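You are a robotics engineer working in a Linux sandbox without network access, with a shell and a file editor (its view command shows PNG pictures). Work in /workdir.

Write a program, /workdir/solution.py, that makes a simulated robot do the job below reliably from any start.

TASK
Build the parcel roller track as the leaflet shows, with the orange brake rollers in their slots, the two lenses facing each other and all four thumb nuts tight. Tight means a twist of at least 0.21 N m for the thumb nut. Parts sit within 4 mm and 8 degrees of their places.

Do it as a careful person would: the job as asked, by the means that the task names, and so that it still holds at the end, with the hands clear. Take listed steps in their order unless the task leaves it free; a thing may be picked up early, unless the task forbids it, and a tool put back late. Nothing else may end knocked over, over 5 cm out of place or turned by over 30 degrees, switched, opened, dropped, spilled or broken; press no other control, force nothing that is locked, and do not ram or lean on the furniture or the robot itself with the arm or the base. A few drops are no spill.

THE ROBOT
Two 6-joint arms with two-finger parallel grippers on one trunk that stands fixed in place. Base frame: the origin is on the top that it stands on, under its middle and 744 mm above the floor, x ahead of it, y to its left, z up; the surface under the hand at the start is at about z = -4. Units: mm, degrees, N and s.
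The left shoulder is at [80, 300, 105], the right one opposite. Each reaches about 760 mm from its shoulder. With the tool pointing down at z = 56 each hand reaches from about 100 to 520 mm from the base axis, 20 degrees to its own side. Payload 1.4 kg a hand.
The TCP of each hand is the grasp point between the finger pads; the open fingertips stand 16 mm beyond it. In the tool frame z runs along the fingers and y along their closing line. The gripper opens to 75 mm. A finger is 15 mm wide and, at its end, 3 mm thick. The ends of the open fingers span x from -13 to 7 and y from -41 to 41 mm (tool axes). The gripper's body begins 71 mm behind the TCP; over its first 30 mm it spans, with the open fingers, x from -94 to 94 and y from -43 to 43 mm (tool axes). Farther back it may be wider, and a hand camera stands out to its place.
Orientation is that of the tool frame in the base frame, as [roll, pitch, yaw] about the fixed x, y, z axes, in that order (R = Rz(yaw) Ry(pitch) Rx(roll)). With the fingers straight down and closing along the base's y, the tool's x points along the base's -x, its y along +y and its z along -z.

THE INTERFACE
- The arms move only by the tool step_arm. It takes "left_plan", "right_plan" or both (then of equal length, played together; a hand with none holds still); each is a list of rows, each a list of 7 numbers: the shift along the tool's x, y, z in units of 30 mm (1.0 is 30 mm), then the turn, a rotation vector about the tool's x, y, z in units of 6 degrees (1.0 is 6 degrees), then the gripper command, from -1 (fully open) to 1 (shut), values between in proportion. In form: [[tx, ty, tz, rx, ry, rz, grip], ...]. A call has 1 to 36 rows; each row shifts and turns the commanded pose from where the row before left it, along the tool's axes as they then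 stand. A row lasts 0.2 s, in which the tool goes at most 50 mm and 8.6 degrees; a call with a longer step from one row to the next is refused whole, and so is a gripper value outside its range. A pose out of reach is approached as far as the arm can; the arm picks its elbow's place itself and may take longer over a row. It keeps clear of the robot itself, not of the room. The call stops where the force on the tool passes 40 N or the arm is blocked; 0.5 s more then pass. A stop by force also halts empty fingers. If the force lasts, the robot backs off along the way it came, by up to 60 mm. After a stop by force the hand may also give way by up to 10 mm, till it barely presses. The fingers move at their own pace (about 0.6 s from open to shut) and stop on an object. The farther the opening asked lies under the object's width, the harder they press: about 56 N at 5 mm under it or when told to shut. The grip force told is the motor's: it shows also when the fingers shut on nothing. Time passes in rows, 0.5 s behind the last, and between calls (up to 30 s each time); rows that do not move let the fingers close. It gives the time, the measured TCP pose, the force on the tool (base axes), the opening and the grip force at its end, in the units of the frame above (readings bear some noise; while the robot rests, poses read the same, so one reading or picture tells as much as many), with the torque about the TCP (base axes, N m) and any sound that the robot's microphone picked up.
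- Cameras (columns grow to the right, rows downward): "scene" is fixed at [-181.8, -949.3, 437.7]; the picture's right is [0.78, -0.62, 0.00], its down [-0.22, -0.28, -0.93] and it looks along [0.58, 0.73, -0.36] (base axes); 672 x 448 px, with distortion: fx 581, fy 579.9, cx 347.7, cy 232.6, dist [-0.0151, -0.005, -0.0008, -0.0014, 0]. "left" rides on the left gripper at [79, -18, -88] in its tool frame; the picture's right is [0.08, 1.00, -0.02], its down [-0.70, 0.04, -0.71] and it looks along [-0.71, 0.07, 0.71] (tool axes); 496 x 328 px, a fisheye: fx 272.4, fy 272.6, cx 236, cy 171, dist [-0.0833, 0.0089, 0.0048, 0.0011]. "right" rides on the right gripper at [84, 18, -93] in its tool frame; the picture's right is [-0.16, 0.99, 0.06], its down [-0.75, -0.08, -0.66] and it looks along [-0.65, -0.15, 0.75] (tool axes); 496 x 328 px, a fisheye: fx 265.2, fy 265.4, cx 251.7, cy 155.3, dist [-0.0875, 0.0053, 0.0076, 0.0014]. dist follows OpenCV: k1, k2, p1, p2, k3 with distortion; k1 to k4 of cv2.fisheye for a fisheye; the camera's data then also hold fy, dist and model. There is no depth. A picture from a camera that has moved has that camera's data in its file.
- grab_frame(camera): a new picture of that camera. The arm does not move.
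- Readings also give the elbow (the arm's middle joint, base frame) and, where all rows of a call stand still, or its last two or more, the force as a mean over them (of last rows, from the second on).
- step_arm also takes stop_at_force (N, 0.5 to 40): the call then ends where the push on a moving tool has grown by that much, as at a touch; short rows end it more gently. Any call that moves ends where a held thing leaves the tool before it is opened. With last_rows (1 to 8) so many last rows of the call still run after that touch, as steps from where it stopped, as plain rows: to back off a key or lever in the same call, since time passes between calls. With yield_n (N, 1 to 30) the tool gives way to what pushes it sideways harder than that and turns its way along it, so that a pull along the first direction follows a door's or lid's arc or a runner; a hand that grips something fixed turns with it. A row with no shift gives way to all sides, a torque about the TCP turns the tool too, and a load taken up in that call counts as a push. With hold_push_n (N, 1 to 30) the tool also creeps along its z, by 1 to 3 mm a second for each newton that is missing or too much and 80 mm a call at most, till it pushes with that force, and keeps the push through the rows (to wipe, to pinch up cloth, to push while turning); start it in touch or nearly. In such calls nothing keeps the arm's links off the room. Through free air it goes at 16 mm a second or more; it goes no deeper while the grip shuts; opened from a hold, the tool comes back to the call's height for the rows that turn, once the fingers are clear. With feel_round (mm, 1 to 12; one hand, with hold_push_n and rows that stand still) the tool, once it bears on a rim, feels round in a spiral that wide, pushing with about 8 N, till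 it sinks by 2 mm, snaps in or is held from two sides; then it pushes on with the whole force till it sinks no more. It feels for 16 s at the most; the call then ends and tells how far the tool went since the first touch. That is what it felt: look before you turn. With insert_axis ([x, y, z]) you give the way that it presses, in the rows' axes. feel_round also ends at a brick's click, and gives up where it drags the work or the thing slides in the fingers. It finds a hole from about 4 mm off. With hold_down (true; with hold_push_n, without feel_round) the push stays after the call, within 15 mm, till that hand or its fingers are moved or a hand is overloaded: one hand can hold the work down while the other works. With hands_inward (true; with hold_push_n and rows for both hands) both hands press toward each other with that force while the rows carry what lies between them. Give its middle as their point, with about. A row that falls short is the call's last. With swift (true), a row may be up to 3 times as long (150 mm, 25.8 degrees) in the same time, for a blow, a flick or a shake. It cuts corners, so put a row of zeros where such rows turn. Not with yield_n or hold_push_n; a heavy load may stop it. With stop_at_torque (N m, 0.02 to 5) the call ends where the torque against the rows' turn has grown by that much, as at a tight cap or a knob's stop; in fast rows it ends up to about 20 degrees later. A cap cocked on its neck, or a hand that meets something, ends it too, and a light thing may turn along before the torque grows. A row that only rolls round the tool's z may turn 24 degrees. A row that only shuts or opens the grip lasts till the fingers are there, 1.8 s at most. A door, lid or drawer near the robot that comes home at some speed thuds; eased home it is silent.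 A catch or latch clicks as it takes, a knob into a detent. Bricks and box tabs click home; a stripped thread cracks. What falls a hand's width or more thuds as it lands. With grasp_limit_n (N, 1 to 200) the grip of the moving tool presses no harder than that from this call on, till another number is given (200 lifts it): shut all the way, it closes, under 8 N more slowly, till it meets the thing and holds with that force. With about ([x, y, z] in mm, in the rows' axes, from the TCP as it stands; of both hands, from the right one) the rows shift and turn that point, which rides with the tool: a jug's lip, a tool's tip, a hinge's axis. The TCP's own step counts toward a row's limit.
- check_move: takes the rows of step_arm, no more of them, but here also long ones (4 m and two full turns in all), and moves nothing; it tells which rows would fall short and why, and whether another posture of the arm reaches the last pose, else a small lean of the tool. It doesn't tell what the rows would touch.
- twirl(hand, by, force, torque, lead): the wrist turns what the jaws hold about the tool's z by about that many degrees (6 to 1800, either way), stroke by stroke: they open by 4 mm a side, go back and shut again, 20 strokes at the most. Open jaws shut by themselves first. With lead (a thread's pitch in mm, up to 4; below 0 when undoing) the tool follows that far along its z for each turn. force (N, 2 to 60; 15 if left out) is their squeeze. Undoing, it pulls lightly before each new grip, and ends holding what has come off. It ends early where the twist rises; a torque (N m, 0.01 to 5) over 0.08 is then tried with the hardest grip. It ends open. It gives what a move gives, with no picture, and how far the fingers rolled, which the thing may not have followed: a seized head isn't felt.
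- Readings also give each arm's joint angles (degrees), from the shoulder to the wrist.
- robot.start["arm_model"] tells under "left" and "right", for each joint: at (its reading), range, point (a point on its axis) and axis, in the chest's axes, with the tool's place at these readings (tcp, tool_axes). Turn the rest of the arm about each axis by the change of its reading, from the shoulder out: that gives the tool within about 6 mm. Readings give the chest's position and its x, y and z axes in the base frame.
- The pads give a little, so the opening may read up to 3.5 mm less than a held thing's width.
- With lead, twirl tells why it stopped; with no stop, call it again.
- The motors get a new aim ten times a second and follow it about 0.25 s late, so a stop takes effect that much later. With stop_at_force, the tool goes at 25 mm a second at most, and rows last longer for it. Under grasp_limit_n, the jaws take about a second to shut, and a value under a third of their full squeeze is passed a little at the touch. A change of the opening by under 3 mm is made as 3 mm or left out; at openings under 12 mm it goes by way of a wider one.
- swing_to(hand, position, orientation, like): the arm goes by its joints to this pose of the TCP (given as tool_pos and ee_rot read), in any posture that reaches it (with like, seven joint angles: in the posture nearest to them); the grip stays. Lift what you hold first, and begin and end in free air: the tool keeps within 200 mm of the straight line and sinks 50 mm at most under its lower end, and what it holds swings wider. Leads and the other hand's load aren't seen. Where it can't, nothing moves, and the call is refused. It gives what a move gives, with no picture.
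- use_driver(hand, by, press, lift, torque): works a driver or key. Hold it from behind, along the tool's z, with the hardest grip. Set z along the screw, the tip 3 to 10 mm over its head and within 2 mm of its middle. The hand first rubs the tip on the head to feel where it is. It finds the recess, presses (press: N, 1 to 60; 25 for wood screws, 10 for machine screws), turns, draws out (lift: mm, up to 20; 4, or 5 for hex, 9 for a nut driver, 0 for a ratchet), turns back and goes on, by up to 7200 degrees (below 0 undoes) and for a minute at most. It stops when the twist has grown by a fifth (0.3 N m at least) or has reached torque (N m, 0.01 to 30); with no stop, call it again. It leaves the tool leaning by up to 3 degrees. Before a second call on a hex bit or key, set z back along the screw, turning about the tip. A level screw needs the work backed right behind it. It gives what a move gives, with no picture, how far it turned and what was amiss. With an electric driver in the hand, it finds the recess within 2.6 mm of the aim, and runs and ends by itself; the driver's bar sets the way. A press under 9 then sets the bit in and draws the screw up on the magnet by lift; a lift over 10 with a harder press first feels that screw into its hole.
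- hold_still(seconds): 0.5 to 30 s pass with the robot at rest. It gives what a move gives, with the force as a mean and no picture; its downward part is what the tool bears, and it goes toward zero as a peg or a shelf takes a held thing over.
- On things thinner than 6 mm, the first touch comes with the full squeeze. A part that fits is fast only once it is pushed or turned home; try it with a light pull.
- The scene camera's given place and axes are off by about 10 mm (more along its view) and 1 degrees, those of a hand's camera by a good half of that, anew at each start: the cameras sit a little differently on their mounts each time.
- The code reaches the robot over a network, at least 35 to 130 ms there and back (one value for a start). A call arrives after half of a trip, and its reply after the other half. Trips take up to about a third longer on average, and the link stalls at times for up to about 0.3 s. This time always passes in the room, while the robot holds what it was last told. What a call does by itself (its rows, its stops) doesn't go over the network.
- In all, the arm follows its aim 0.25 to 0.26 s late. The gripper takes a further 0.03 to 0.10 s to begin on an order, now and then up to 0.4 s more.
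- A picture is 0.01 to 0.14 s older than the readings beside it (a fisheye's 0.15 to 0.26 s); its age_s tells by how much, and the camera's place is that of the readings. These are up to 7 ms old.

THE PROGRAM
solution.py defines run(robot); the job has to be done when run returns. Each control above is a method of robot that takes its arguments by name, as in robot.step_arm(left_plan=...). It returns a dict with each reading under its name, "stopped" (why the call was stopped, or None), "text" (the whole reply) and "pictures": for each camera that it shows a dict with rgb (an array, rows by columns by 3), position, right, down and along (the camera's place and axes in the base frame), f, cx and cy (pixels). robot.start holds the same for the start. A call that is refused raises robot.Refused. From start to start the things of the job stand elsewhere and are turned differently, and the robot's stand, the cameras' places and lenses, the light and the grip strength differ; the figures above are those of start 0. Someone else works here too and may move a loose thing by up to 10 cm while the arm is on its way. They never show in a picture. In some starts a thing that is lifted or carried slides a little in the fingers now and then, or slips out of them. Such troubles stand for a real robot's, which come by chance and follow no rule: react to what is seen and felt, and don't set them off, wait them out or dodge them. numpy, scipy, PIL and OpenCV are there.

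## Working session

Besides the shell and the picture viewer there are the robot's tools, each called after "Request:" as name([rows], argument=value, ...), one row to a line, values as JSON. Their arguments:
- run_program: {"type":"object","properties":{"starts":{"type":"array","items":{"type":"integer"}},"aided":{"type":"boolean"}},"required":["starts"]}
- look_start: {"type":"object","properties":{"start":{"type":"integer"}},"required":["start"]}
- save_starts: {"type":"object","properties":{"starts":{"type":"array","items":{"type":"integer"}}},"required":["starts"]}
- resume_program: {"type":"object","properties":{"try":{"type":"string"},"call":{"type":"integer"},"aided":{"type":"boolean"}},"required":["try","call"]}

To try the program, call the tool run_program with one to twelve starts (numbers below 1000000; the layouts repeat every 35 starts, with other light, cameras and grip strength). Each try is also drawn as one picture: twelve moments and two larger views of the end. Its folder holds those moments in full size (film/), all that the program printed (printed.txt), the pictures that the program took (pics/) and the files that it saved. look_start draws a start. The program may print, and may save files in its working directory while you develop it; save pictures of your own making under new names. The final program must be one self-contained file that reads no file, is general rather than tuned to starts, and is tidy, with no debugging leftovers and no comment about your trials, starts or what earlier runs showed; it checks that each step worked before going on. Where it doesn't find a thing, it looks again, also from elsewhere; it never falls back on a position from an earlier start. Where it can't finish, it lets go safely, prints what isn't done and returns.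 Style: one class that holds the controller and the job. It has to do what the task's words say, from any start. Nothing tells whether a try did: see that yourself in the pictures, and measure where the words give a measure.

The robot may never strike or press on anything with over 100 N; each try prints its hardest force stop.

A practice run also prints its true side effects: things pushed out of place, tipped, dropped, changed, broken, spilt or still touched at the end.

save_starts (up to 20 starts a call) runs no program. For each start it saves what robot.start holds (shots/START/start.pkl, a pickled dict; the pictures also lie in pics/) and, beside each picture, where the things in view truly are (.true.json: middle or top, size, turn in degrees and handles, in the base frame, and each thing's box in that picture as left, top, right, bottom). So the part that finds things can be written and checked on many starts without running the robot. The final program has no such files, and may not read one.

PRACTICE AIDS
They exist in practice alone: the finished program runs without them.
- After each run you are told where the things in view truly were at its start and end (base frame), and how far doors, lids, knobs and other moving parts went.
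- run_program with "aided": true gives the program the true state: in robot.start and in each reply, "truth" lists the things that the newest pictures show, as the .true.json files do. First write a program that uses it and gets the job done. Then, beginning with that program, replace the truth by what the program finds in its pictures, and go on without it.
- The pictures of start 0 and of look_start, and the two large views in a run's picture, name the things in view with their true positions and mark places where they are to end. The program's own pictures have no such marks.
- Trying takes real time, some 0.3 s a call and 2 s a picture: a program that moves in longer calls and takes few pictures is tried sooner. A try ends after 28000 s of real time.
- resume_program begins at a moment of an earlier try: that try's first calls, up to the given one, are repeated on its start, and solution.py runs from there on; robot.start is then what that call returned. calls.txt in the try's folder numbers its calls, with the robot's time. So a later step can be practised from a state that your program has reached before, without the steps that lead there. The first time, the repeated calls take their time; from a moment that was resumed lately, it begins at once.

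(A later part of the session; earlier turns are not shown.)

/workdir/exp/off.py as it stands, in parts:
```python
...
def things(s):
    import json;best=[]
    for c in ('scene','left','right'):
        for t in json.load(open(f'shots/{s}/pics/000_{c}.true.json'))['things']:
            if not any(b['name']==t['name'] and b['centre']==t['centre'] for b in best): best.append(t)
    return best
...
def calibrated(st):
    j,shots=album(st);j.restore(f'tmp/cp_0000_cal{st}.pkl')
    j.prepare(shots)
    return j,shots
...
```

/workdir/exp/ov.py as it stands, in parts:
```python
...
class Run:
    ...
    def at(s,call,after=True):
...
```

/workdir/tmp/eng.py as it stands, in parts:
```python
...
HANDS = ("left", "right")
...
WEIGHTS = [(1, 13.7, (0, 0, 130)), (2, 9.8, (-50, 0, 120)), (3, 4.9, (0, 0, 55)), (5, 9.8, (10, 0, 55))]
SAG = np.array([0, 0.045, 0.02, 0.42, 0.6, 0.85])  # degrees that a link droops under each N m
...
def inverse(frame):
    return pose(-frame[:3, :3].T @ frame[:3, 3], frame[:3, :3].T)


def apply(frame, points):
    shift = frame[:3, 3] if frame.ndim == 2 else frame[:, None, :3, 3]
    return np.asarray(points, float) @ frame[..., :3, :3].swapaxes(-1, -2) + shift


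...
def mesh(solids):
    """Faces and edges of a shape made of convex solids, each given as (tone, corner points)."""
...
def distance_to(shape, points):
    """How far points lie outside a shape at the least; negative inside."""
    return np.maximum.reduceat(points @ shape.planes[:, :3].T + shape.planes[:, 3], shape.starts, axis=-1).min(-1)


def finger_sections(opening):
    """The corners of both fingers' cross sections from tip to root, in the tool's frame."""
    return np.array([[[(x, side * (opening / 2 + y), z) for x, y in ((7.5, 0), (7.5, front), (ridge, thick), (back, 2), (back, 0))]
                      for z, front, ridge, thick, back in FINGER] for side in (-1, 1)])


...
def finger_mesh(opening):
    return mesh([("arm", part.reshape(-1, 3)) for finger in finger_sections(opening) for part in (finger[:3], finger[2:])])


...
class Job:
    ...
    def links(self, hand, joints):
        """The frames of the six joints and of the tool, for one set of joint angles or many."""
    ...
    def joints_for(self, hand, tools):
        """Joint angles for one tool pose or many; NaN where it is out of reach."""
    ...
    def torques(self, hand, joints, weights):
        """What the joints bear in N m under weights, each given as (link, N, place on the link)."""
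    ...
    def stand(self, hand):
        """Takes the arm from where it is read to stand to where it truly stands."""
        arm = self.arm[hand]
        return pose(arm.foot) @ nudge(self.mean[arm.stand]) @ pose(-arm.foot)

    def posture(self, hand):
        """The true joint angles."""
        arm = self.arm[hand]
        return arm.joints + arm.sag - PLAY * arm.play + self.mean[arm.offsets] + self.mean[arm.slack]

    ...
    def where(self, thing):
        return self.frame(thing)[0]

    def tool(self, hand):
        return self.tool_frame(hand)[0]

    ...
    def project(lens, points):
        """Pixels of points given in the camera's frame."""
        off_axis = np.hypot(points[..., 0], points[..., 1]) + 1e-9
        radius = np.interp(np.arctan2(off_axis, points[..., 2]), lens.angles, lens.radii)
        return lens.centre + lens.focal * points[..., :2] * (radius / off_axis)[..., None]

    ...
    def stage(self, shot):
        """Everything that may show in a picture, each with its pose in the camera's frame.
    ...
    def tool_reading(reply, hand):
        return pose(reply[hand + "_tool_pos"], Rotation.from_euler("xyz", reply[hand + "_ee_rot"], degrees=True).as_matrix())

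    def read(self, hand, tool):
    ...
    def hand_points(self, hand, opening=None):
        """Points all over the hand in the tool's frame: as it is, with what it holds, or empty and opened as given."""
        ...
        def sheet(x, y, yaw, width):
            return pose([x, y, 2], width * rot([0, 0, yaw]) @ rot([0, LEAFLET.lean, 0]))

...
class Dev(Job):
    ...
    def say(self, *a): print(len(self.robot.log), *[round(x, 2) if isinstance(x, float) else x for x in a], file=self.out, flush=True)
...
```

View /workdir/tmp/a.png

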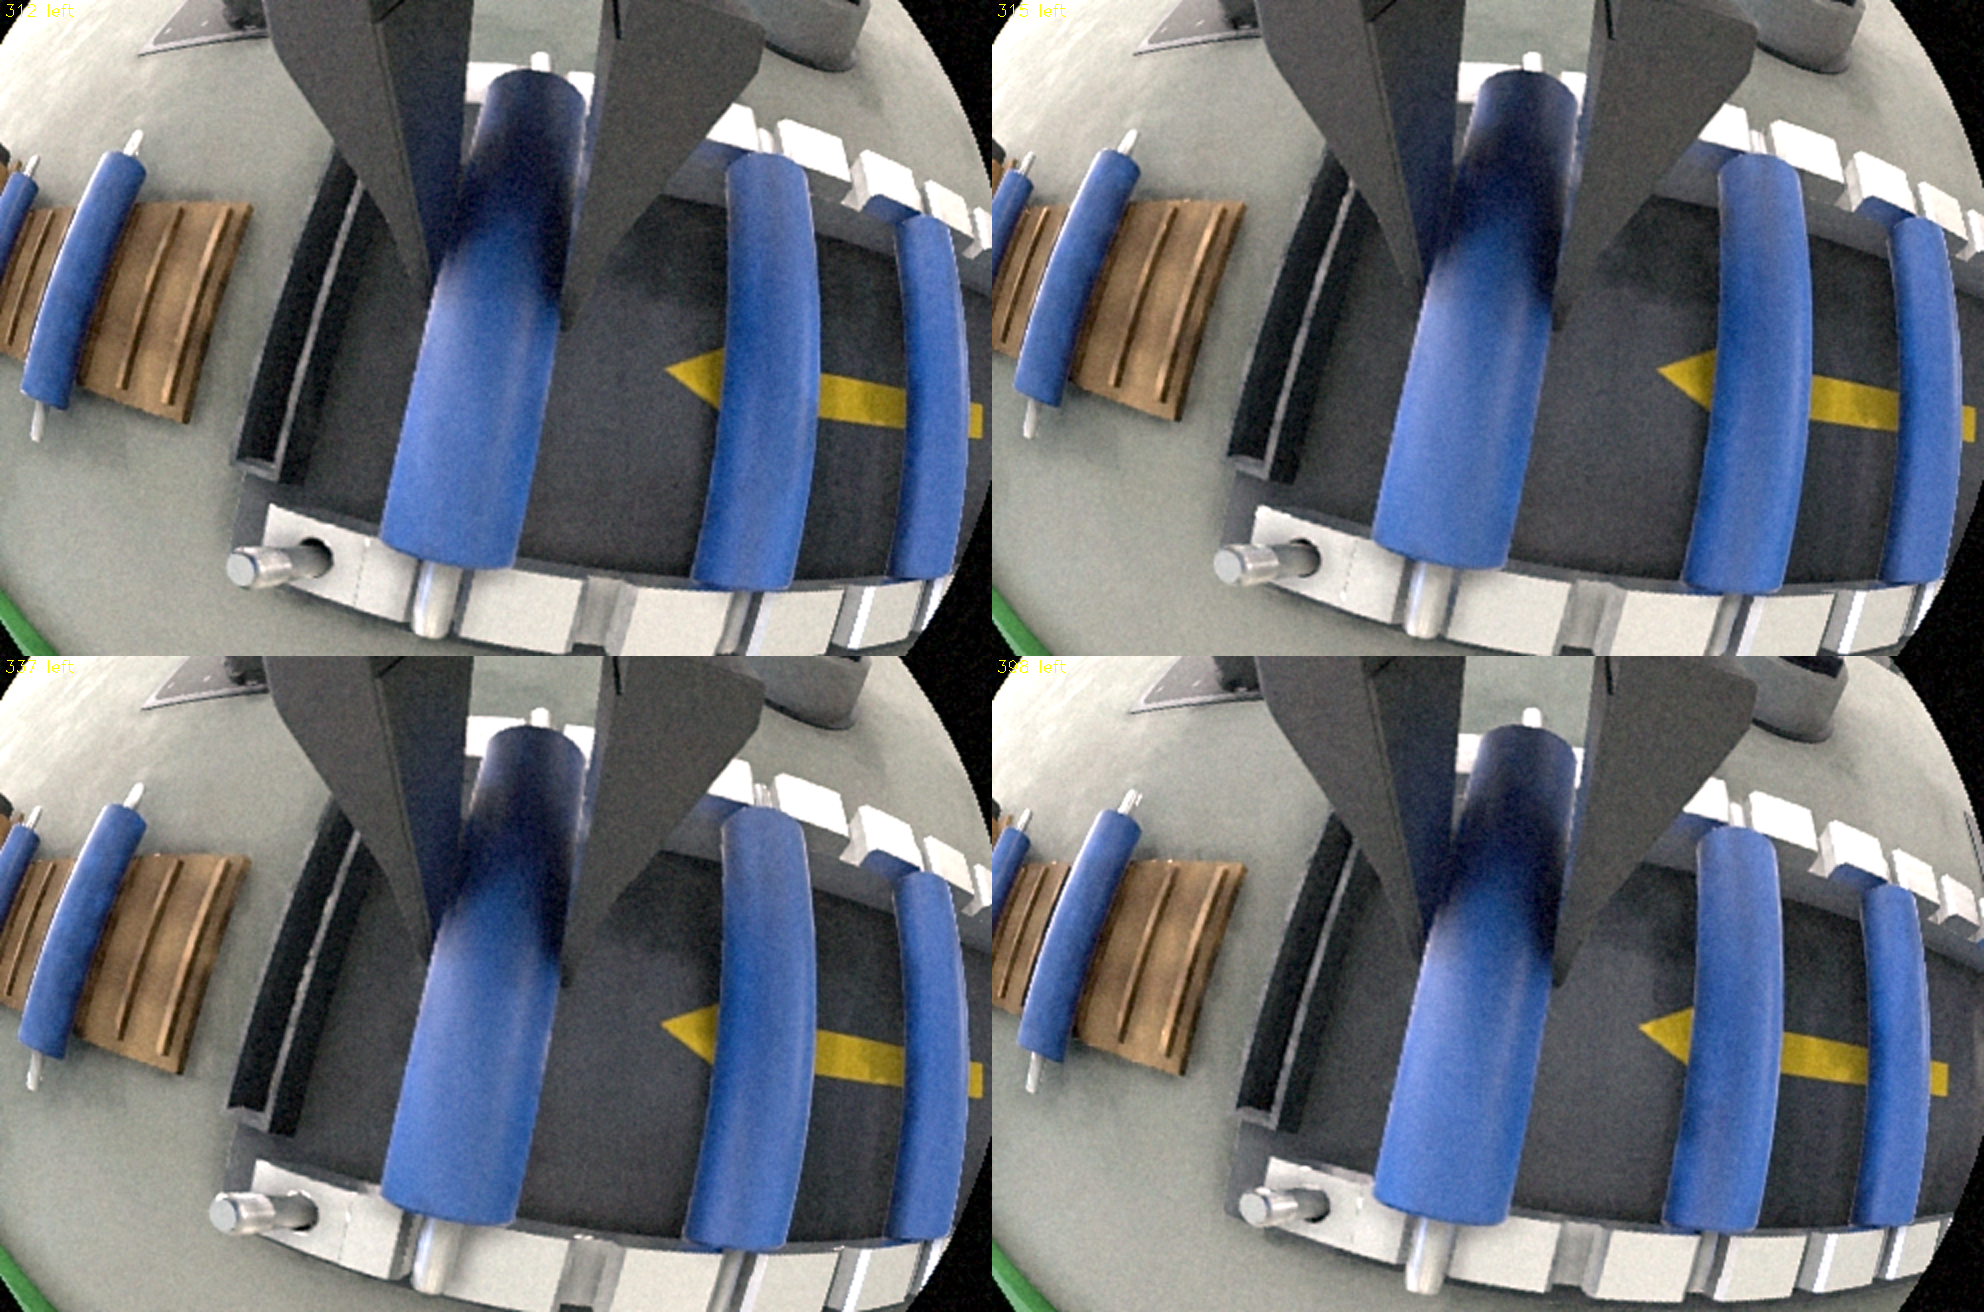

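```bash
cd /workdir; cat > exp/v1.py <<'E'
exec(open('exp/ov.py').read())
R=Run('024_start114');j=R.j
for c in (306,312,315,337,358):
    sh=R.at(c);h=sh.hand
    P=apply(inverse(j.tool(h))@j.where(j.base),j.size*j.base.mesh.corners);d=distance_to(j.arm[h].fingers.mesh,P);print(c,d.min(),P[d.argmin()],j.base.mesh.corners[d.argmin()])
sh=R.at(876);print(j.posture('left'),j.mean[j.arm['left'].offsets])
for k in range(871,882):
    n,a,r=R.r['log'][k]
    if 'left_tool_pos' in r: print(k+1,n,r.get('left_tool_pos'),r.get('left_ee_rot'),j.joints_for('left',j.tool_reading(r,'left')),r['left_ft_force'],np.sum(a['left_plan'],0)[:3]*30 if 'left_plan' in a else '')
print(R.r['log'][878][2]['text'][:300])
for n in R.r['notes']:
    if n['what']=='follow' and 871<=n['call']<=882: print(n['call'],n['lead'],n['err'])
E
OMP_NUM_THREADS=1 python3 exp/v1.py; OMP_NUM_THREADS=1 python3 exp/ov.py 024_start114 2 1.5 873 876
```

```text
306 5.297989237396523 [-55.31  27.91 -36.97] [153.36 -67.47  81.  ]
312 4.610556142230148 [-56.06  27.09 -37.75] [153.36 -67.47  81.  ]
315 4.626122684552769 [-56.27  26.99 -37.79] [153.36 -67.47  81.  ]
337 5.233414409645086 [-57.2   28.45 -38.68] [153.36 -67.47  81.  ]
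358 3.859108319232229 [-55.4   25.94 -37.49] [153.36 -67.47  81.  ]
[118.53 -22.86 142.39  64.28  -4.64  43.14] [-0.18  0.31 -0.02  4.62 -1.7   0.95]
872 swing_to [-34.7, 397.1, 88.6] [177.0, -1.1, -103.2] [118.14 -25.41 132.74  71.52  -2.98  41.4 ] [0.0, 0.0, -0.8] 
874 step_arm [-36.1, 398.1, 41.6] [177.2, -0.7, -103.5] [118.79 -23.26 142.29  59.61  -2.54  42.34] [0.0, 0.1, 0.1] [-2.3  -0.18 48.57]
876 step_arm [-40.8, 400.7, 26.3] [175.7, -1.4, -104.1] [118.09 -21.33 145.01  54.46  -4.12  42.31] [-1.9, 0.3, 0.7] [-1.29 -0.83 16.08]
877 step_arm [-41.0, 399.9, 25.8] [176.0, -1.7, -104.0] [118.33 -20.93 144.94  54.55  -4.1   42.44] [-1.1, 0.3, 0.9] [ 0.28 -0.43  0.08]
878 step_arm [-40.9, 399.6, 25.5] [176.4, -1.4, -103.4] [118.95 -20.85 144.88  54.57  -3.6   42.44] [-2.2, 1.1, 0.8] [ 0.6   1.07 -0.56]
879 step_arm [-40.9, 399.9, 25.4] [176.4, -1.4, -103.8] [118.83 -20.85 144.9   54.53  -3.6   42.72] [-1.7, 0.5, -0.4] [ 0.1   0.07 -0.31]
880 step_arm [-40.6, 400.0, 25.5] [176.4, -1.4, -103.9] [118.7  -20.89 144.91  54.58  -3.6   42.69] [-1.6, -0.7, -0.3] [-0.15 -0.12 -0.21]
881 step_arm [-35.6, 399.2, 41.3] [177.0, -0.6, -103.7] [118.33 -23.31 142.38  59.37  -2.63  42.08] [-0.4, -0.6, -0.2] [ -0.42  -0.36 -16.51]
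t: 1791.1
left_tool_pos: [-40.9, 399.9, 25.4]
left_ee_rot: [176.4, -1.4, -103.8]
left_ft_force: [-1.7, 0.5, -0.4]
left_torque: [-0.06, -0.19, 0.08]
left_width: 40.4
left_grasp_force: 0.0
left_joint angles: [-118.9, -20.9, 0.0, 144.9, 54.6, 93.5, -42.7]
left_elbow: [96.2, 235.0, 352.1]
right_tool_pos
871 [ 0.54  0.38  0.77  0.78  0.72 -0.53] [-0.01  0.03 -0.2   0.31 -0.    0.11]
874 [ 0.35  0.61  0.95 -1.01  0.7   0.5 ] [-0.14  0.24  0.1  -0.23 -0.29 -0.03]
876 [-0.38  0.26  1.25 -0.48  0.48 -0.84] [ 0.08 -0.2   0.37  0.38  1.13 -0.06]
877 [-0.23  0.69 -0.06  1.26  2.03 -0.12] [ 0.01  0.22  0.    0.62  1.07 -0.1 ]
878 [ 0.53 -0.13 -0.08  1.42  2.7  -0.  ] [ 0.03 -0.08  0.06  0.6   1.05 -0.  ]
879 [ 0.12 -0.05 -0.16  2.    2.64 -0.28] [ 0.    0.   -0.02  0.7   1.02 -0.28]
880 [ 0.13 -0.01 -0.14  2.48  2.68  0.03] [ 0.    0.04 -0.    0.66  1.06  0.03]
881 [-0.6  -0.39 -0.97  1.86  1.42 -0.71] [-0.16  0.2  -0.07  0.08 -0.24 -0.08]
```

View /workdir/tmp/a.png

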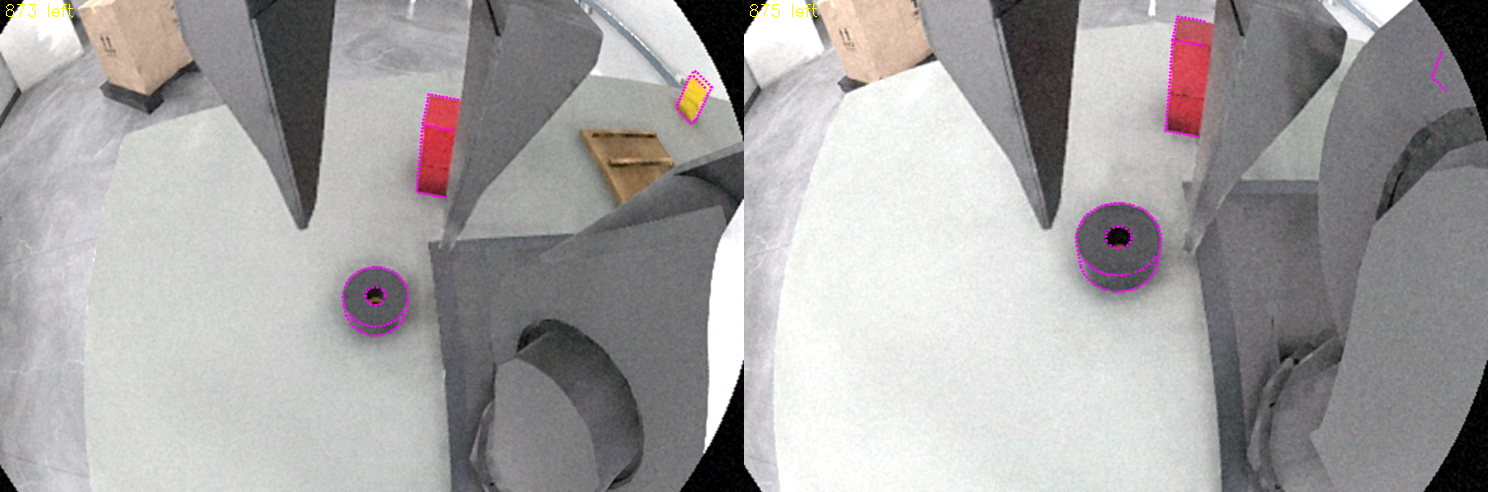

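```bash
cd /workdir; cat > exp/v2.py <<'E'
exec(open('exp/ov.py').read())
hullm=mesh([('arm',finger_sections(0)[1].reshape(-1,3))]);cur=finger_mesh(0)
def surf(m):
    e=m.edges;a,b=m.corners[e[:,0]],m.corners[e[:,1]]
    return np.vstack([np.linspace(p,q,int(np.linalg.norm(p-q)/2)+2) for p,q in zip(a,b)])
A=[]
for run in ('024_start110','024_start111','024_start113','024_start114'):
    R=Run(run);j=R.j;j.develop=lambda *a:None;load_pic=lambda p:None;S={k:surf(m) for k,m in j.meshes.items()}
    for n in R.snaps[40:]:
        R.at(n['call']);h=n['hand'];T=inverse(j.tool(h))
        for p in j.parts:
            if p.parent==h or not(p is j.base or p.parent is j.base) or p.kind=='stop': continue
            P=apply(T@j.where(p),j.size*S[p.kind]);P[:,1]=np.abs(P[:,1])-j.arm[h].width/2
            P=P[(P[:,2]<16)&(P[:,1]<50)&(P[:,1]>3)&(P[:,0]>-100)&(P[:,0]<15)]
            if len(P):
                d=distance_to(hullm,P)
                if d.min()<1.0:A.append((run[-3:],n['call'],p.kind,d.min().round(1),P[d.argmin()].round(0),distance_to(cur,P).min().round(1)))
seen=set()
for a in sorted(A,key=lambda a:a[3]):
    k=(a[0],a[1]//25,a[2])
    if k not in seen and len(seen)<40: seen.add(k);print(*a)
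R.at(875);r=R.r['log'][879][2];j.read('left',j.tool_reading(r,'left'));arm=j.arm['left']
F=j.stand('left')@np.array(j.links('left',j.posture('left')));P=j.hand_points('left');Q=apply(inverse(F[1])@F[6],P);d=distance_to(arm.hull[1].mesh,Q)
for i in np.argsort(d)[:6]:print(d[i],P[i],Q[i],apply(inverse(F[0])@F[6],P[i]))
E
OMP_NUM_THREADS=1 python3 exp/v2.py; python3 -c "
import cv2
a=cv2.imread('runs/024_start114/film/'+sorted(__import__('os').listdir('runs/024_start114/film'))[7]);print(a.shape)
"; ls runs/024_start114/film
```

```text
110 462 roller -3.1 [-12.  11.  -6.] 1.2
111 380 roller -1.3 [-6.  8.  3.] 1.4
114 640 roller -1.3 [-10.  11.  -2.] 2.2
111 439 roller -0.8 [-6.  9.  3.] 1.9
113 366 roller -0.1 [-5. 10.  4.] 2.6
114 608 roller -0.1 [-6.  9.  5.] 2.4
110 389 roller 0.0 [1. 9. 4.] 2.5
114 470 base -0.0 [-55.  12. -38.] 3.3
113 422 roller 0.3 [-0. 10.  4.] 2.7
114 352 base 0.3 [-55.  12. -38.] 3.7
114 390 base 0.4 [-56.  13. -38.] 3.6
113 396 roller 0.8 [ 0. 10.  5.] 3.1
110 432 roller 1.0 [-5. 10.  5.] 3.3
114 409 base 1.0 [-56.  13. -38.] 4.1
114 428 base 1.0 [-55.  14. -38.] 4.2
14.074293998011925 [  7.5 -43.8 -48. ] [ 49.61  14.71 -49.07] [83.67 14.71 76.45]
15.23530819700791 [  7.5 -46.3 -56. ] [ 51.24  12.16 -41.26] [82.45 12.16 84.34]
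19.159737029533147 [  6. -48. -66.] [ 55.16   8.97 -32.34] [83.    8.97 94.07]
20.139006484211585 [  7.5 -46.3 -68. ] [ 56.14  11.04 -30.36] [83.22 11.04 96.26]
21.88985192979652 [  7.5 -41.3 -40. ] [ 47.97  17.26 -56.89] [84.89 17.26 68.56]
22.520712581465233 [ 65.9  -24.74 -90.64] [42.44 64.52  6.24] [ 57.56  64.52 125.73]
(400, 640, 3)
00_0s.png
01_94s.png
02_215s.png
03_437s.png
04_844s.png
05_1167s.png
06_1606s.png
07_1972s.png
08_2690s.png
09_3696s.png
10_4096s.png
11_4567s.png
```

```bash
cd /workdir; cat dev/aid.py | head -40; cat > exp/v3.py <<'E'
exec(open('exp/ov.py').read())
R=Run('024_start114');j=R.j;ims=[]
for c in (873,875,898,901,904,315):
    sh=R.at(c);print(c,[j.mean[a.stand] for a in j.arm.values()])
    im=np.clip(sh.rgb[...,::-1]*1.6,0,255).astype(np.uint8);im=cv2.resize(im,None,fx=1.5,fy=1.5)
    for t,F in j.stage(sh):
        if any(t is a.hull[k] for a in j.arm.values() for k in (-1,1)):
            e=t.mesh.edges
            for a,b in zip(t.mesh.corners[e[:,0]],t.mesh.corners[e[:,1]]):
                for p in j.project(sh.lens,apply(F,np.linspace(a,b,60)))*1.5: cv2.circle(im,tuple(np.round(p).astype(int)),1,(255,0,255),-1)
    ims.append(im[::-1,::-1])
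sheet(ims,2)
E
OMP_NUM_THREADS=1 python3 exp/v3.py
```

```text
def from_truth(j, tr, sd=1.0):
    b = [t for t in tr if t['name'] == 'track base'][0]
    j.mean[:2] = b['size'][0] / 400, b['foot_top_z'][0]; j.cov[:2, :2] = np.diag([.001, .3]) ** 2
    for t in tr:
        k = KN[t['name']]; z = t['centre'][2] - j.bench if k in ('roller', 'brake') else t['foot_top_z'][0] - j.bench if k == 'stop' else 0
        yaw = t['yaw'] + (90 if k in ('roller', 'brake', 'stop', 'sensor') else -90 if k == 'reflector' else 0)
        j.parts.append(j.new_thing(k, None, pose([*t['centre'][:2], z], rot([0, 0, yaw])), np.array([.3, .3, .4 if z else 0, 0, 0, .3]) * sd))


def draw(j, shot, z=2):
    im = (np.clip(shot.rgb / np.percentile(shot.rgb, 98), 0, 1) ** 0.8 * 255).astype(np.uint8)[..., ::-1]; im = cv2.resize(im, None, fx=z, fy=z, interpolation=cv2.INTER_CUBIC)
    st = j.stage(shot)
    for t, _ in st:
        l = j.outline(shot, t, st) if t.kind != 'arm' else None
        if l is None: continue
        for p in l.pixels: cv2.circle(im, tuple(np.round(((p + .5) * z - .5) * 4).astype(int)), 3, (255, 0, 255), -1, cv2.LINE_AA, 2)
    return im


def aided_start(j):
    from_truth(j,j.robot.start['truth']);j.base=j.parts[0];B=j.where(j.base)
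    x=max(j.where(p)[0,3] for p in j.parts if p.kind=='bar')
    j.furniture.append(j.new_thing('arm',None,pose([x+70,B[1,3],0],B[:3,:3]@rot([0,0,90])),[0]*6));j.furniture[0].mesh=mesh([('arm',np.vstack([box((0,150),(-230,230),[0]),box((110,150),(-230,230),[300])]))])
    j.furniture.append(j.new_thing('arm',None,np.eye(4),[0]*6));j.furniture[1].mesh=mesh([('arm',box((-150,90),(-60,60),(0,500)))])
    for h in HANDS:j.rest(h)
    for h in HANDS:
        for x,d,el,az in((0,330,55,None),(-150,200,60,-60),(-260,200,80,30),(-300,170,50,-50),(-100,200,85,None)):
            q=j.viewpoint(h,apply(B,[x*SIDE[h],0,20]),d,el,None if az is None else az*SIDE[h])
            if q is not None: j.travel(h,q);j.look(h)
        j.rest(h)
873 [array([ 0.97,  0.72, -0.67, -0.21, -0.83,  0.  ]), array([ 1.73,  2.73, -1.19,  0.09, -1.13,  0.  ])]
875 [array([ 0.97,  0.74, -0.7 , -0.21, -0.84,  0.  ]), array([ 1.67,  2.77, -1.22,  0.09, -1.13,  0.  ])]
898 [array([ 1.04,  0.83, -0.75, -0.21, -0.83,  0.  ]), array([ 1.53,  2.86, -1.27,  0.09, -1.13,  0.  ])]
901 [array([ 1.01,  0.82, -0.8 , -0.21, -0.82,  0.  ]), array([ 1.51,  2.85, -1.4 ,  0.09, -1.13,  0.  ])]
904 [array([ 0.98,  0.81, -0.79, -0.21, -0.82,  0.  ]), array([ 1.51,  2.85, -1.41,  0.09, -1.13,  0.  ])]
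315 [array([-0.22,  0.  , -2.2 , -0.02, -0.76,  0.  ]), array([-0.69,  2.11, -3.72,  0.01, -1.11,  0.  ])]
```

View /workdir/tmp/a.png

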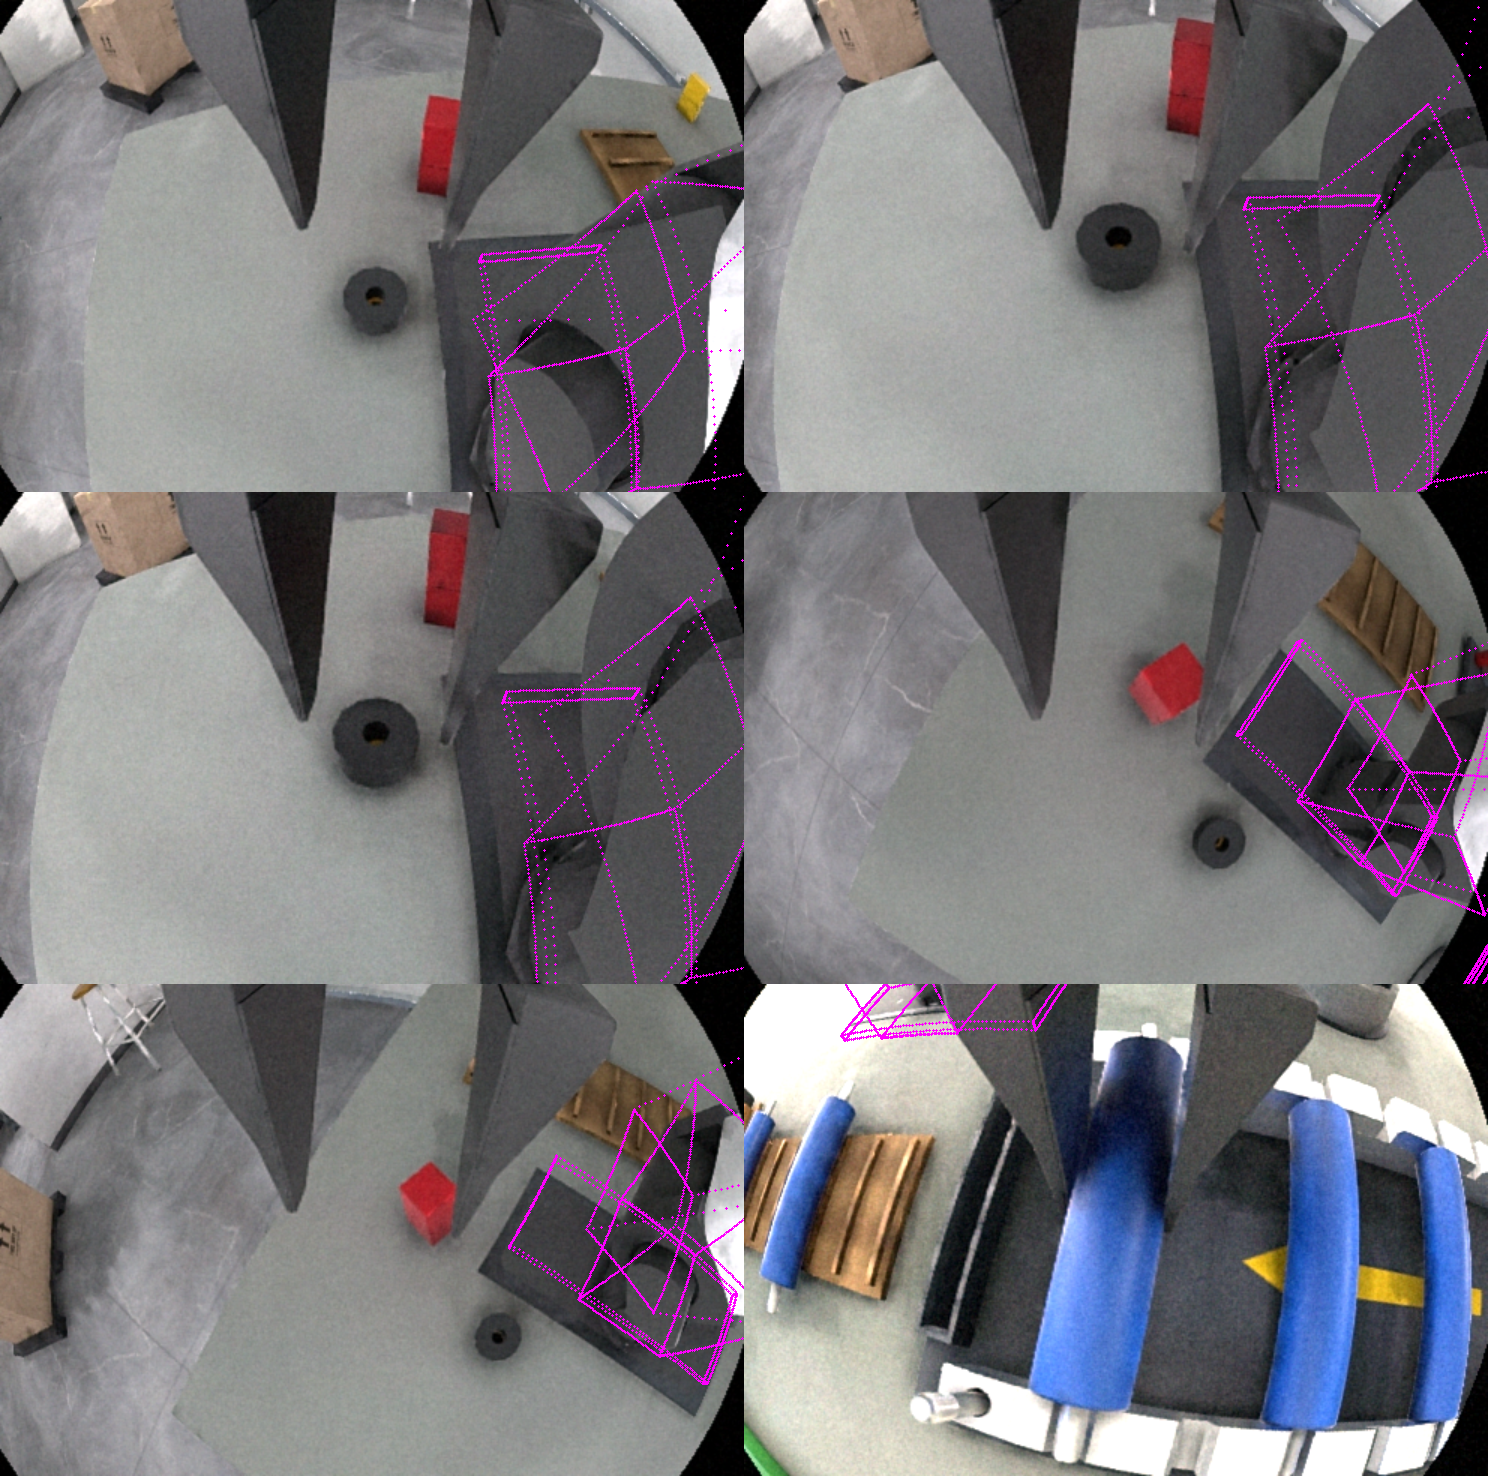

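```bash
cd /workdir; cat > exp/v4.py <<'E'
exec(open('exp/ov.py').read())
TR={110:(353,-126),111:(262,-3),113:(294,-50),114:(232,22)}
L=[('024',s) for s in TR]+[('023',s) for s in (16,1,2,3,5,7)]+[('022',4)]+[(None,s) for s in (0,6,8,10,13,14,15,18,23)]
for r,s in L:
    if r:
        R=Run(f'{r}_start{s}');j=R.j;R.at(10**6);st=R.r['start']
    else: j,_=calibrated(s);st=j.robot.start
    t=TR.get(s) or [t for t in things(s) if t['name']=='track base'][0]['centre'][:2]
    d=np.array(t)-j.where(j.base)[:2,3];o=[]
    for h in HANDS:
        T=j.tool_reading(st,h);j.arm[h].joints=j.joints_for(h,T);j.arm[h].sag=SAG*j.torques(h,j.arm[h].joints,WEIGHTS)
        o+=[h[0],'stand',(j.mean[j.arm[h].stand][:2]+d).round(0),'o4',j.mean[j.arm[h].offsets][3].round(1),'tcp',(j.tool(h)[:2,3]+d-T[:2,3]).round(0)]
    print(s,d.round(0),*o)
E
OMP_NUM_THREADS=1 python3 exp/v4.py
```

```text
110 [12.  3.] l stand [6. 3.] o4 1.2 tcp [1. 1.] r stand [18. -1.] o4 5.2 tcp [-0. -1.]
111 [-4. -1.] l stand [-5. -1.] o4 -1.4 tcp [-0. -1.] r stand [-2. -1.] o4 -1.9 tcp [-1.  1.]
113 [11.  0.] l stand [ 0. -0.] o4 0.4 tcp [1. 1.] r stand [13. -1.] o4 2.2 tcp [1. 0.]
114 [20. -5.] l stand [20. -4.] o4 4.7 tcp [-1.  3.] r stand [21. -2.] o4 4.7 tcp [ 1. -1.]
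16 [3. 1.] l stand [13.  1.] o4 3.7 tcp [-4.  4.] r stand [-11.  -1.] o4 -4.9 tcp [6. 4.]
1 [18.  2.] l stand [14.  2.] o4 2.0 tcp [ 2. -1.] r stand [17.  1.] o4 3.5 tcp [-1. -0.]
2 [14. -3.] l stand [13. -3.] o4 2.7 tcp [-3.  2.] r stand [17. -5.] o4 2.5 tcp [3. 3.]
3 [-4.  1.] l stand [0. 2.] o4 0.4 tcp [-1.  1.] r stand [-0. -0.] o4 -0.3 tcp [1. 1.]
5 [9. 4.] l stand [9. 4.] o4 1.6 tcp [ 3. -0.] r stand [18.  1.] o4 5.0 tcp [-1. -1.]
7 [ 3. -3.] l stand [ 1. -1.] o4 -0.5 tcp [-0.  1.] r stand [ 4. -6.] o4 -0.3 tcp [2. 1.]
4 [6. 0.] l stand [-3. -4.] o4 -0.4 tcp [-0.  1.] r stand [14.  3.] o4 1.3 tcp [3. 2.]Traceback (most recent call last):
  File "/workdir/exp/v4.py", line 7, in <module>
    else: j,_=calibrated(s);st=j.robot.start
              ~~~~~~~~~~^^^
  File "<string>", line 26, in calibrated
  File "tmp/eng.py", line 962, in prepare
    blinds = [(thing, frame) for thing, frame in self.stage(shot) if thing.kind == "arm"]
                                                 ~~~~~~~~~~^^^^^^
  File "tmp/eng.py", line 518, in stage
    for thing, frame in self.scenery() if thing is not arm.hull[7]]
                                                       ~~~~~~~~^^^
KeyError: 7
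```

```bash
cd /workdir; cat > exp/sum.py <<'E'
# per-run digest of say.txt: kind[hand] seconds, attempts, jumps of the held part
import sys,re,glob,numpy as np
for d in sorted(sum((glob.glob(f'runs/{a}*') for a in sys.argv[1:]),[])):
    L=open(d+'/say.txt').read().splitlines();out=[];last=None;t0=None
    if len(L)<3: continue
    for l in L:
        w=l.split()
        if len(w)<2: continue
        if w[1]=='==' and w[2]!='strokes':
            t=float(w[-1]);out.append(f'{w[2][:3]}');last=None
        elif w[1]=='after':
            if w[2]!='0': out[-1]+=f'*{w[2]}@{w[0]}'
        elif w[1]=='TROUBLE':
            m=f"!{' '.join(w[2:])[4:34]}"
            if not out or m not in out[-1]: out.append(f'{w[0]}{m}!')
        elif w[1] in('inspect','BASE'): out[-1]+=f'({w[1]}@{w[0]})'
        elif w[1]=='held' or ' sd ' in l:
            B=re.findall(r'\[([^\]]*)\]',l);v=np.array(B[0 if w[1]=='held' else 2].split(),float)
            dv=v-(0 if last is None else last);last=v
            if np.abs(dv).max()>2.5: out[-1]+=f"<{w[0]}{w[1]} {' '.join(f'{x:.0f}' for x in dv[[0,1,2,4]]+0.0).replace('-0','0')}>"
    print(d[5:],' '.join(out)[:1500],L[-1][:40]);print()
E
python3 exp/sum.py 024 023
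```

```text
023_start1 rai rai 185 real 457.03 cpu 72.77

023_start16 rai rai 209 real 511.84 cpu 75.12

023_start2 rai rai 194 real 476.92 cpu 75.48

023_start3 rai rai 208 real 510.47 cpu 77.53

023_start5 rai rai 204 real 489.37 cpu 77.66

023_start7 rai rai 207 real 510.46 cpu 76.08

024_start110 rai rai*1@223 rol rol rol rol rol rol(inspect@395)(inspect@398)(inspect@401)(inspect@404) bra bra bar bar<531hover 2 0 1 -8><533near -2 -2 -3 5>*1@579 nut nut nut nut ref sen sto*2@1263 1267 real 4764.2 cpu 228.34

024_start111 rai rai<176held 0 0 -20 1> rol rol rol rol rol rol bra bra bar<469set 1 2 -1 0> bar*1@546 nut nut*2@738 nut nut*2@1041 ref<1172down -1 -2 0 1> sen sto 1241 real 4464.0 cpu 231.81

024_start113 rai rai rol rol rol rol rol rol<350hover 0 0 3 2> bra bra bar<459down 1 -4 -2 -1> bar<478held 2 5 -2 -1><482hover 0 -2 9 3><484near 4 -1 2 -1><487watch2 -7 0 -3 -1>*7@659 nut nut*3@884 nut nut*2@1230 ref sen sen sto<1446sunk14 17 -3 -11 -12> 1454 real 6024.94 cpu 253.51

024_start114 rai rai rol rol rol rol 470!roller doesn't go in! 479!roller was set down, to be tak! rol rol rol bra bra bar bar*1@743 nut*1@784 nut 894!nut can't be reached by the fi! nut 936!nut can't be reached by the fi! nut 972!nut can't be reached by the fi! nut 1009!nut can't be reached by the fi! nut 1050!nut can't be reached by the fi! nut 1087!nut can't be reached by the fi! nut 1123!nut can't be reached by the fi! nut 1165!nut can't be reached by the fi! nut 1201!nut can't be reached by the fi! nut 1238!nut can't be reached by the fi! nut*2@1309 nut*2@1467 nut 1590!nut isn't where it should be! nut ref sen sen sto<1850sunk13 -9 -1 10 5><1863near 5 -2 1 -3> 2029!stop doesn't go in! 2040!stop was set down, to be taken! 2131!top is seen! 2211!and can bring the stop to its ! 2211 real 7148.56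 cpu 371.53
```

```bash
cd /workdir; awk '$1>=165 && $1<=215' runs/024_start111/say.txt | cut -c1-170; echo; awk '$1>=468 && $1<=560' runs/024_start113/say.txt | cut -c1-150; awk '$1>=385 && $1<=404' runs/024_start110/say.txt | cut -c1-170; OMP_NUM_THREADS=1 python3 exp/ov.py 024_start111 3 1 170-190; cp tmp/a.png tmp/b.png;  OMP_NUM_THREADS=1 python3 exp/ov.py 024_start113 3 1.2 478-500
```

```text
165 after 0 0.78 [ 0.04  0.48 -0.04 -0.02 -0.04  0.05] base [12.61  4.23  0.    0.    0.   -0.77]
165 == rail right 3.26 [ 0.  0. -1.] [-0.    0.   19.98] [ 439.82 -168.29] to [ 0. 69.] True t 397.1
173 at grip 0.7 [ 0.7  -0.03 -0.52  0.12  0.09  0.04]
174 width 16.6 16.92
176 held 0.62 [ -0.36   0.35 -20.38   1.16   0.57   0.61]
179 hover [  1.1   4.1  80.5  -1.8   3.  107.8] sd 0.9 sh [0.57 0.91] [ -0.5   0.4 -20.4   1.1   0.6   0.7] [ 0.  -0.2 -0. ] [-1.3, -1.6, -4.9]
181 near [-0.  -1.2 65.9  0.5 -1.5 78. ] sd 0.9 sh [0.6  0.86] [ -0.5   0.4 -20.4   1.1   0.5   0.7] [ 0.  -0.2 -0. ] [-0.3, 1.0, -3.2]
184 watch2 [-0.2 -1.8 65.2  0.3 -2.2 78.3] sd 0.6 sh [0.78 0.65] [ -1.    0.3 -20.3   0.6   0.3   0.6] [ 0.4 -0.3  0.3] [0.6, 0.0, -3.0]
190 set [ 1.2  1.1 62.3  0.4  0.8 76.4] sd 0.7 sh [0.75 0.66] [ -1.1   0.3 -20.6   0.5   0.4   0.6] [ 0.5 -0.1  0.2] [0.1, -0.5, -2.8]
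191 in [ 0.8  1.1 57.1  0.1  0.9 67.5] sd 0.9 sh [0.75 0.66] [ -1.1   0.3 -20.6   0.5   0.4   0.6] [ 0.5 -0.1  0.2] [0.4, 1.6, -1.4]
194 sunk58 [ 1.1  0.9 54.5 -0.4  0.9 61. ] sd 0.5 sh [0.8 0.7] [ -1.    0.3 -20.7   0.4   0.3   0.6] [ 0.5 -0.1  0.2] [0.7, 0.6, -2.3]
197 sunk49 [-0.1  0.5 50.2  0.1  0.5 51.5] sd 0.5 sh [0.73 0.72] [ -0.9   0.3 -20.8   0.3   0.4   0.6] [ 0.4 -0.1  0.2] [-1.0, -2.0, -4.1]
200 down [ 0.8  0.   2.1 -0.2  0.1  1.4] sd 0.5 sh [0.82 0.78] [ -0.9   0.3 -20.7   0.2   0.2   0.6] [0.4 0.4 0.3] [-0.5, -0.6, -2.2]
203 after 0 0.8 [-1.49  1.15  0.34  1.79 -0.04  0.05] base [12.34  3.66  0.    0.    0.   -0.94]
203 == roller right 2.27 [ 0.  0. -1.] [-0.  0. 10.] [ 311.95 -293.55] to [-18.   0.] True t 474.1
212 at grip 0.87 [-0.69 -0.12 -0.53  0.71 -0.01  0.15]
213 width 25.5 26.38
215 held 0.83 [ 0.4   0.02 -0.48  0.   -0.45  0.21]

475 at grip 0.52 [ 0.76 -1.62  0.82  1.8  -0.15 -0.27]
476 width 18.4 18.97
478 held 0.94 [ 2.37  4.63 -1.93 10.89 -1.01 -0.  ]
482 hover [-0.1  0.7 67.6  1.   0.7 78.4] sd 6.7 sh [0.75 0.6 ] [ 2.1  2.8  6.7 16.   2.4  0.8] [0.  0.1 0. ] [1.2, -1.8, -0.5]
484 near [ 3.1  6.1 48.6 -0.8  6.7 55.5] sd 6.0 sh [0.95 0.43] [ 6.5  1.8  8.5 15.5  1.4 -0. ] [ 0.   0.3 -0.1] [-1.8, 2.6, -1.2]
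487 watch2 [ 3.5 12.9 42.5 -1.1 13.9 55.2] sd 0.7 sh [0.53 0.59] [-0.8  1.9  5.8 14.5  0.4 -0.3] [0.  2.5 0.9] [-1.2, 2.7, -1.0]
498 set [ 1.5 10.6 42.1  0.1 10.8 43.7] sd 0.9 sh [0.   0.62] [-0.7  1.8  6.1 14.7  0.3 -0.2] [0.  2.6 0.9] [0.0, 1.4, 0.2]
499 in [ 1.6  9.1 41.8  0.4  9.3 43.7] sd 1.1 sh [0.   0.62] [-0.7  1.8  6.1 14.7  0.3 -0.2] [0.  2.6 0.9] [-1.4, 0.7, 1.0]
502 sunk30 [ 0.6  5.1 42.7  3.   4.8 43.8] sd 0.8 sh [0.   0.59] [-0.7  1.7  6.4 14.8  0.6 -0.2] [0.  2.8 0.8] [2.6, -3.8, 6.1]
505 sunk30 [ 0.5  5.  43.4  2.8  4.6 43.5] sd 0.8 sh [0.   0.58] [-0.7  1.7  6.6 14.9  0.7 -0.2] [0.  2.9 0.7] [0.1, -1.0, 5.6]
507 near [ 0.4  3.6 42.5 -0.8  4.1 56.8] sd 0.9 sh [0.95 0.59] [-0.7  1.6  6.7 15.   0.9 -0.2] [0.  2.9 0.6] [0.1, 0.1, -1.0]
518 set [ 0.6  2.  41.4 -0.2  2.2 46.8] sd 1.2 sh [0.   0.51] [-0.9  1.6  6.9 15.1  1.8 -0.2] [0.  3.  0.6] [0.1, 1.3, -0.8]
519 in [ 0.8 -0.3 37.8 -0.7 -0.  45.2] sd 1.2 sh [0.   0.51] [-0.9  1.6  6.9 15.1  1.8 -0.2] [0.  3.  0.6] [-0.2, 0.7, -1.2]
522 sunk30 [ 1.5 -1.2 32.1  0.6 -1.  35.4] sd 0.9 sh [0.   0.54] [-0.9  1.6  7.  15.   2.  -0.3] [0.  3.  0.5] [0.9, -2.8, 2.3]
525 sunk30 [ 1.6 -1.2 32.2  0.4 -1.  34.7] sd 1.0 sh [0.   0.53] [-1.   1.6  6.9 15.1  2.  -0.4] [0.  3.  0.5] [0.4, -0.3, 1.6]
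527 near [ 1.5 -1.1 37.4  3.1 -0.9 52.2] sd 1.0 sh [0.94 0.79] [-0.9  1.5  7.1 15.1  1.9 -0.4] [0.  3.  0.5] [-1.2, 1.2, -3.7]
530 watch2 [-0.2  0.5 38.4  2.8  0.2 47.1] sd 0.6 sh [0.59 0.44] [-2.2  0.7  5.1 12.7  2.9 -0.1] [0.  3.8 0.3] [-1.4, 1.1, -2.1]
541 set [-0.4  0.9 38.8 -0.3  0.9 42.3] sd 1.2 sh [0.62 0.45] [-2.4  0.5  5.  12.3  2.5 -0.2] [0.  4.1 0.3] [1.1, 0.1, -1.2]
542 in [-0.7  0.9 38.6 -0.7  1.  41.4] sd 1.2 sh [0.62 0.45] [-2.4  0.5  5.  12.3  2.5 -0.2] [0.  4.1 0.3] [-0.7, 2.1, -2.1]
545 sunk30 [-0.6  0.8 36.6 -3.   1.2 42.1] sd 0.6 sh [0.62 0.48] [-2.6  0.3  5.  12.1  2.1 -0.2] [0.  4.2 0.3] [-1.2, 1.7, -1.7]
548 sunk30 [-0.7  1.  36.2 -2.9  1.4 42.2] sd 0.6 sh [0.61 0.47] [-2.7  0.2  5.  11.9  1.7 -0.2] [0.  4.3 0.3] [0.3, -0.4, -1.4]
550 near [-3.8 -1.2 43.4  0.3 -1.6 51.1] sd 0.7 sh [0.95 0.72] [-2.7  0.2  5.2 12.   1.7 -0.2] [0.  4.4 0.3] [0.9, -2.3, 0.0]
554 set [-0.8  1.4 40.2  1.   1.1 43.6] sd 0.8 sh [0.61 0.45] [-2.8  0.2  5.1 11.9  1.5 -0.1] [0.  4.4 0.4] [1.1, -1.3, -0.6]
555 in [-0.7  1.4 40.3  1.1  1.2 42.7] sd 0.9 sh [0.61 0.45] [-2.8  0.2  5.1 11.9  1.5 -0.1] [0.  4.4 0.4] [1.4, 0.2, 1.3]
558 sunk30 [-0.6  1.2 36.8 -2.5  1.5 42.2] sd 0.6 sh [0.61 0.43] [-2.8  0.1  4.9 11.9  0.9 -0.2] [0.  4.5 0.4] [1.1, -1.5, 1.0]
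386 sunk14 [ 0.2  2.8 12.9  0.1  3.2 13.1] sd 0.6 sh [0.67 0.74] [-0.1 -0.4  0.1 -0.4  0.9 -0.3] [-0.1 -0.1 -0. ] [0.6, -1.6, 0.0]
389 down [-2.3  0.1  1.4 -2.1 -0.8 -0.2] sd 0.6 sh [0.74 0.66] [-0.3 -0.4  0.3 -0.7  1.6 -0.2] [-0.1 -0.1 -0. ] [-0.5, 1.1, 0.4]
392 after 0 0.82 [-3.35  0.66  1.06  0.55  0.37 -0.13] base [ -5.41 -11.66   0.     0.     0.     3.13]
395 inspect 0.84 [-3.17  0.79  0.37  0.9  -0.2  -0.3 ]
398 inspect 0.82 [-3.21  0.79  0.44  0.94 -0.16 -0.31]
401 inspect 0.85 [-3.3   0.83  0.35  1.02 -0.2  -0.29]
404 inspect 0.71 [-3.14  0.71  0.26  0.99 -0.24 -0.33]
404 == brake right 6.97 [ 0.  0. -1.] [-0.  0. 10.] [199.12 136.16] to [90.  0.] True t 841.7
```

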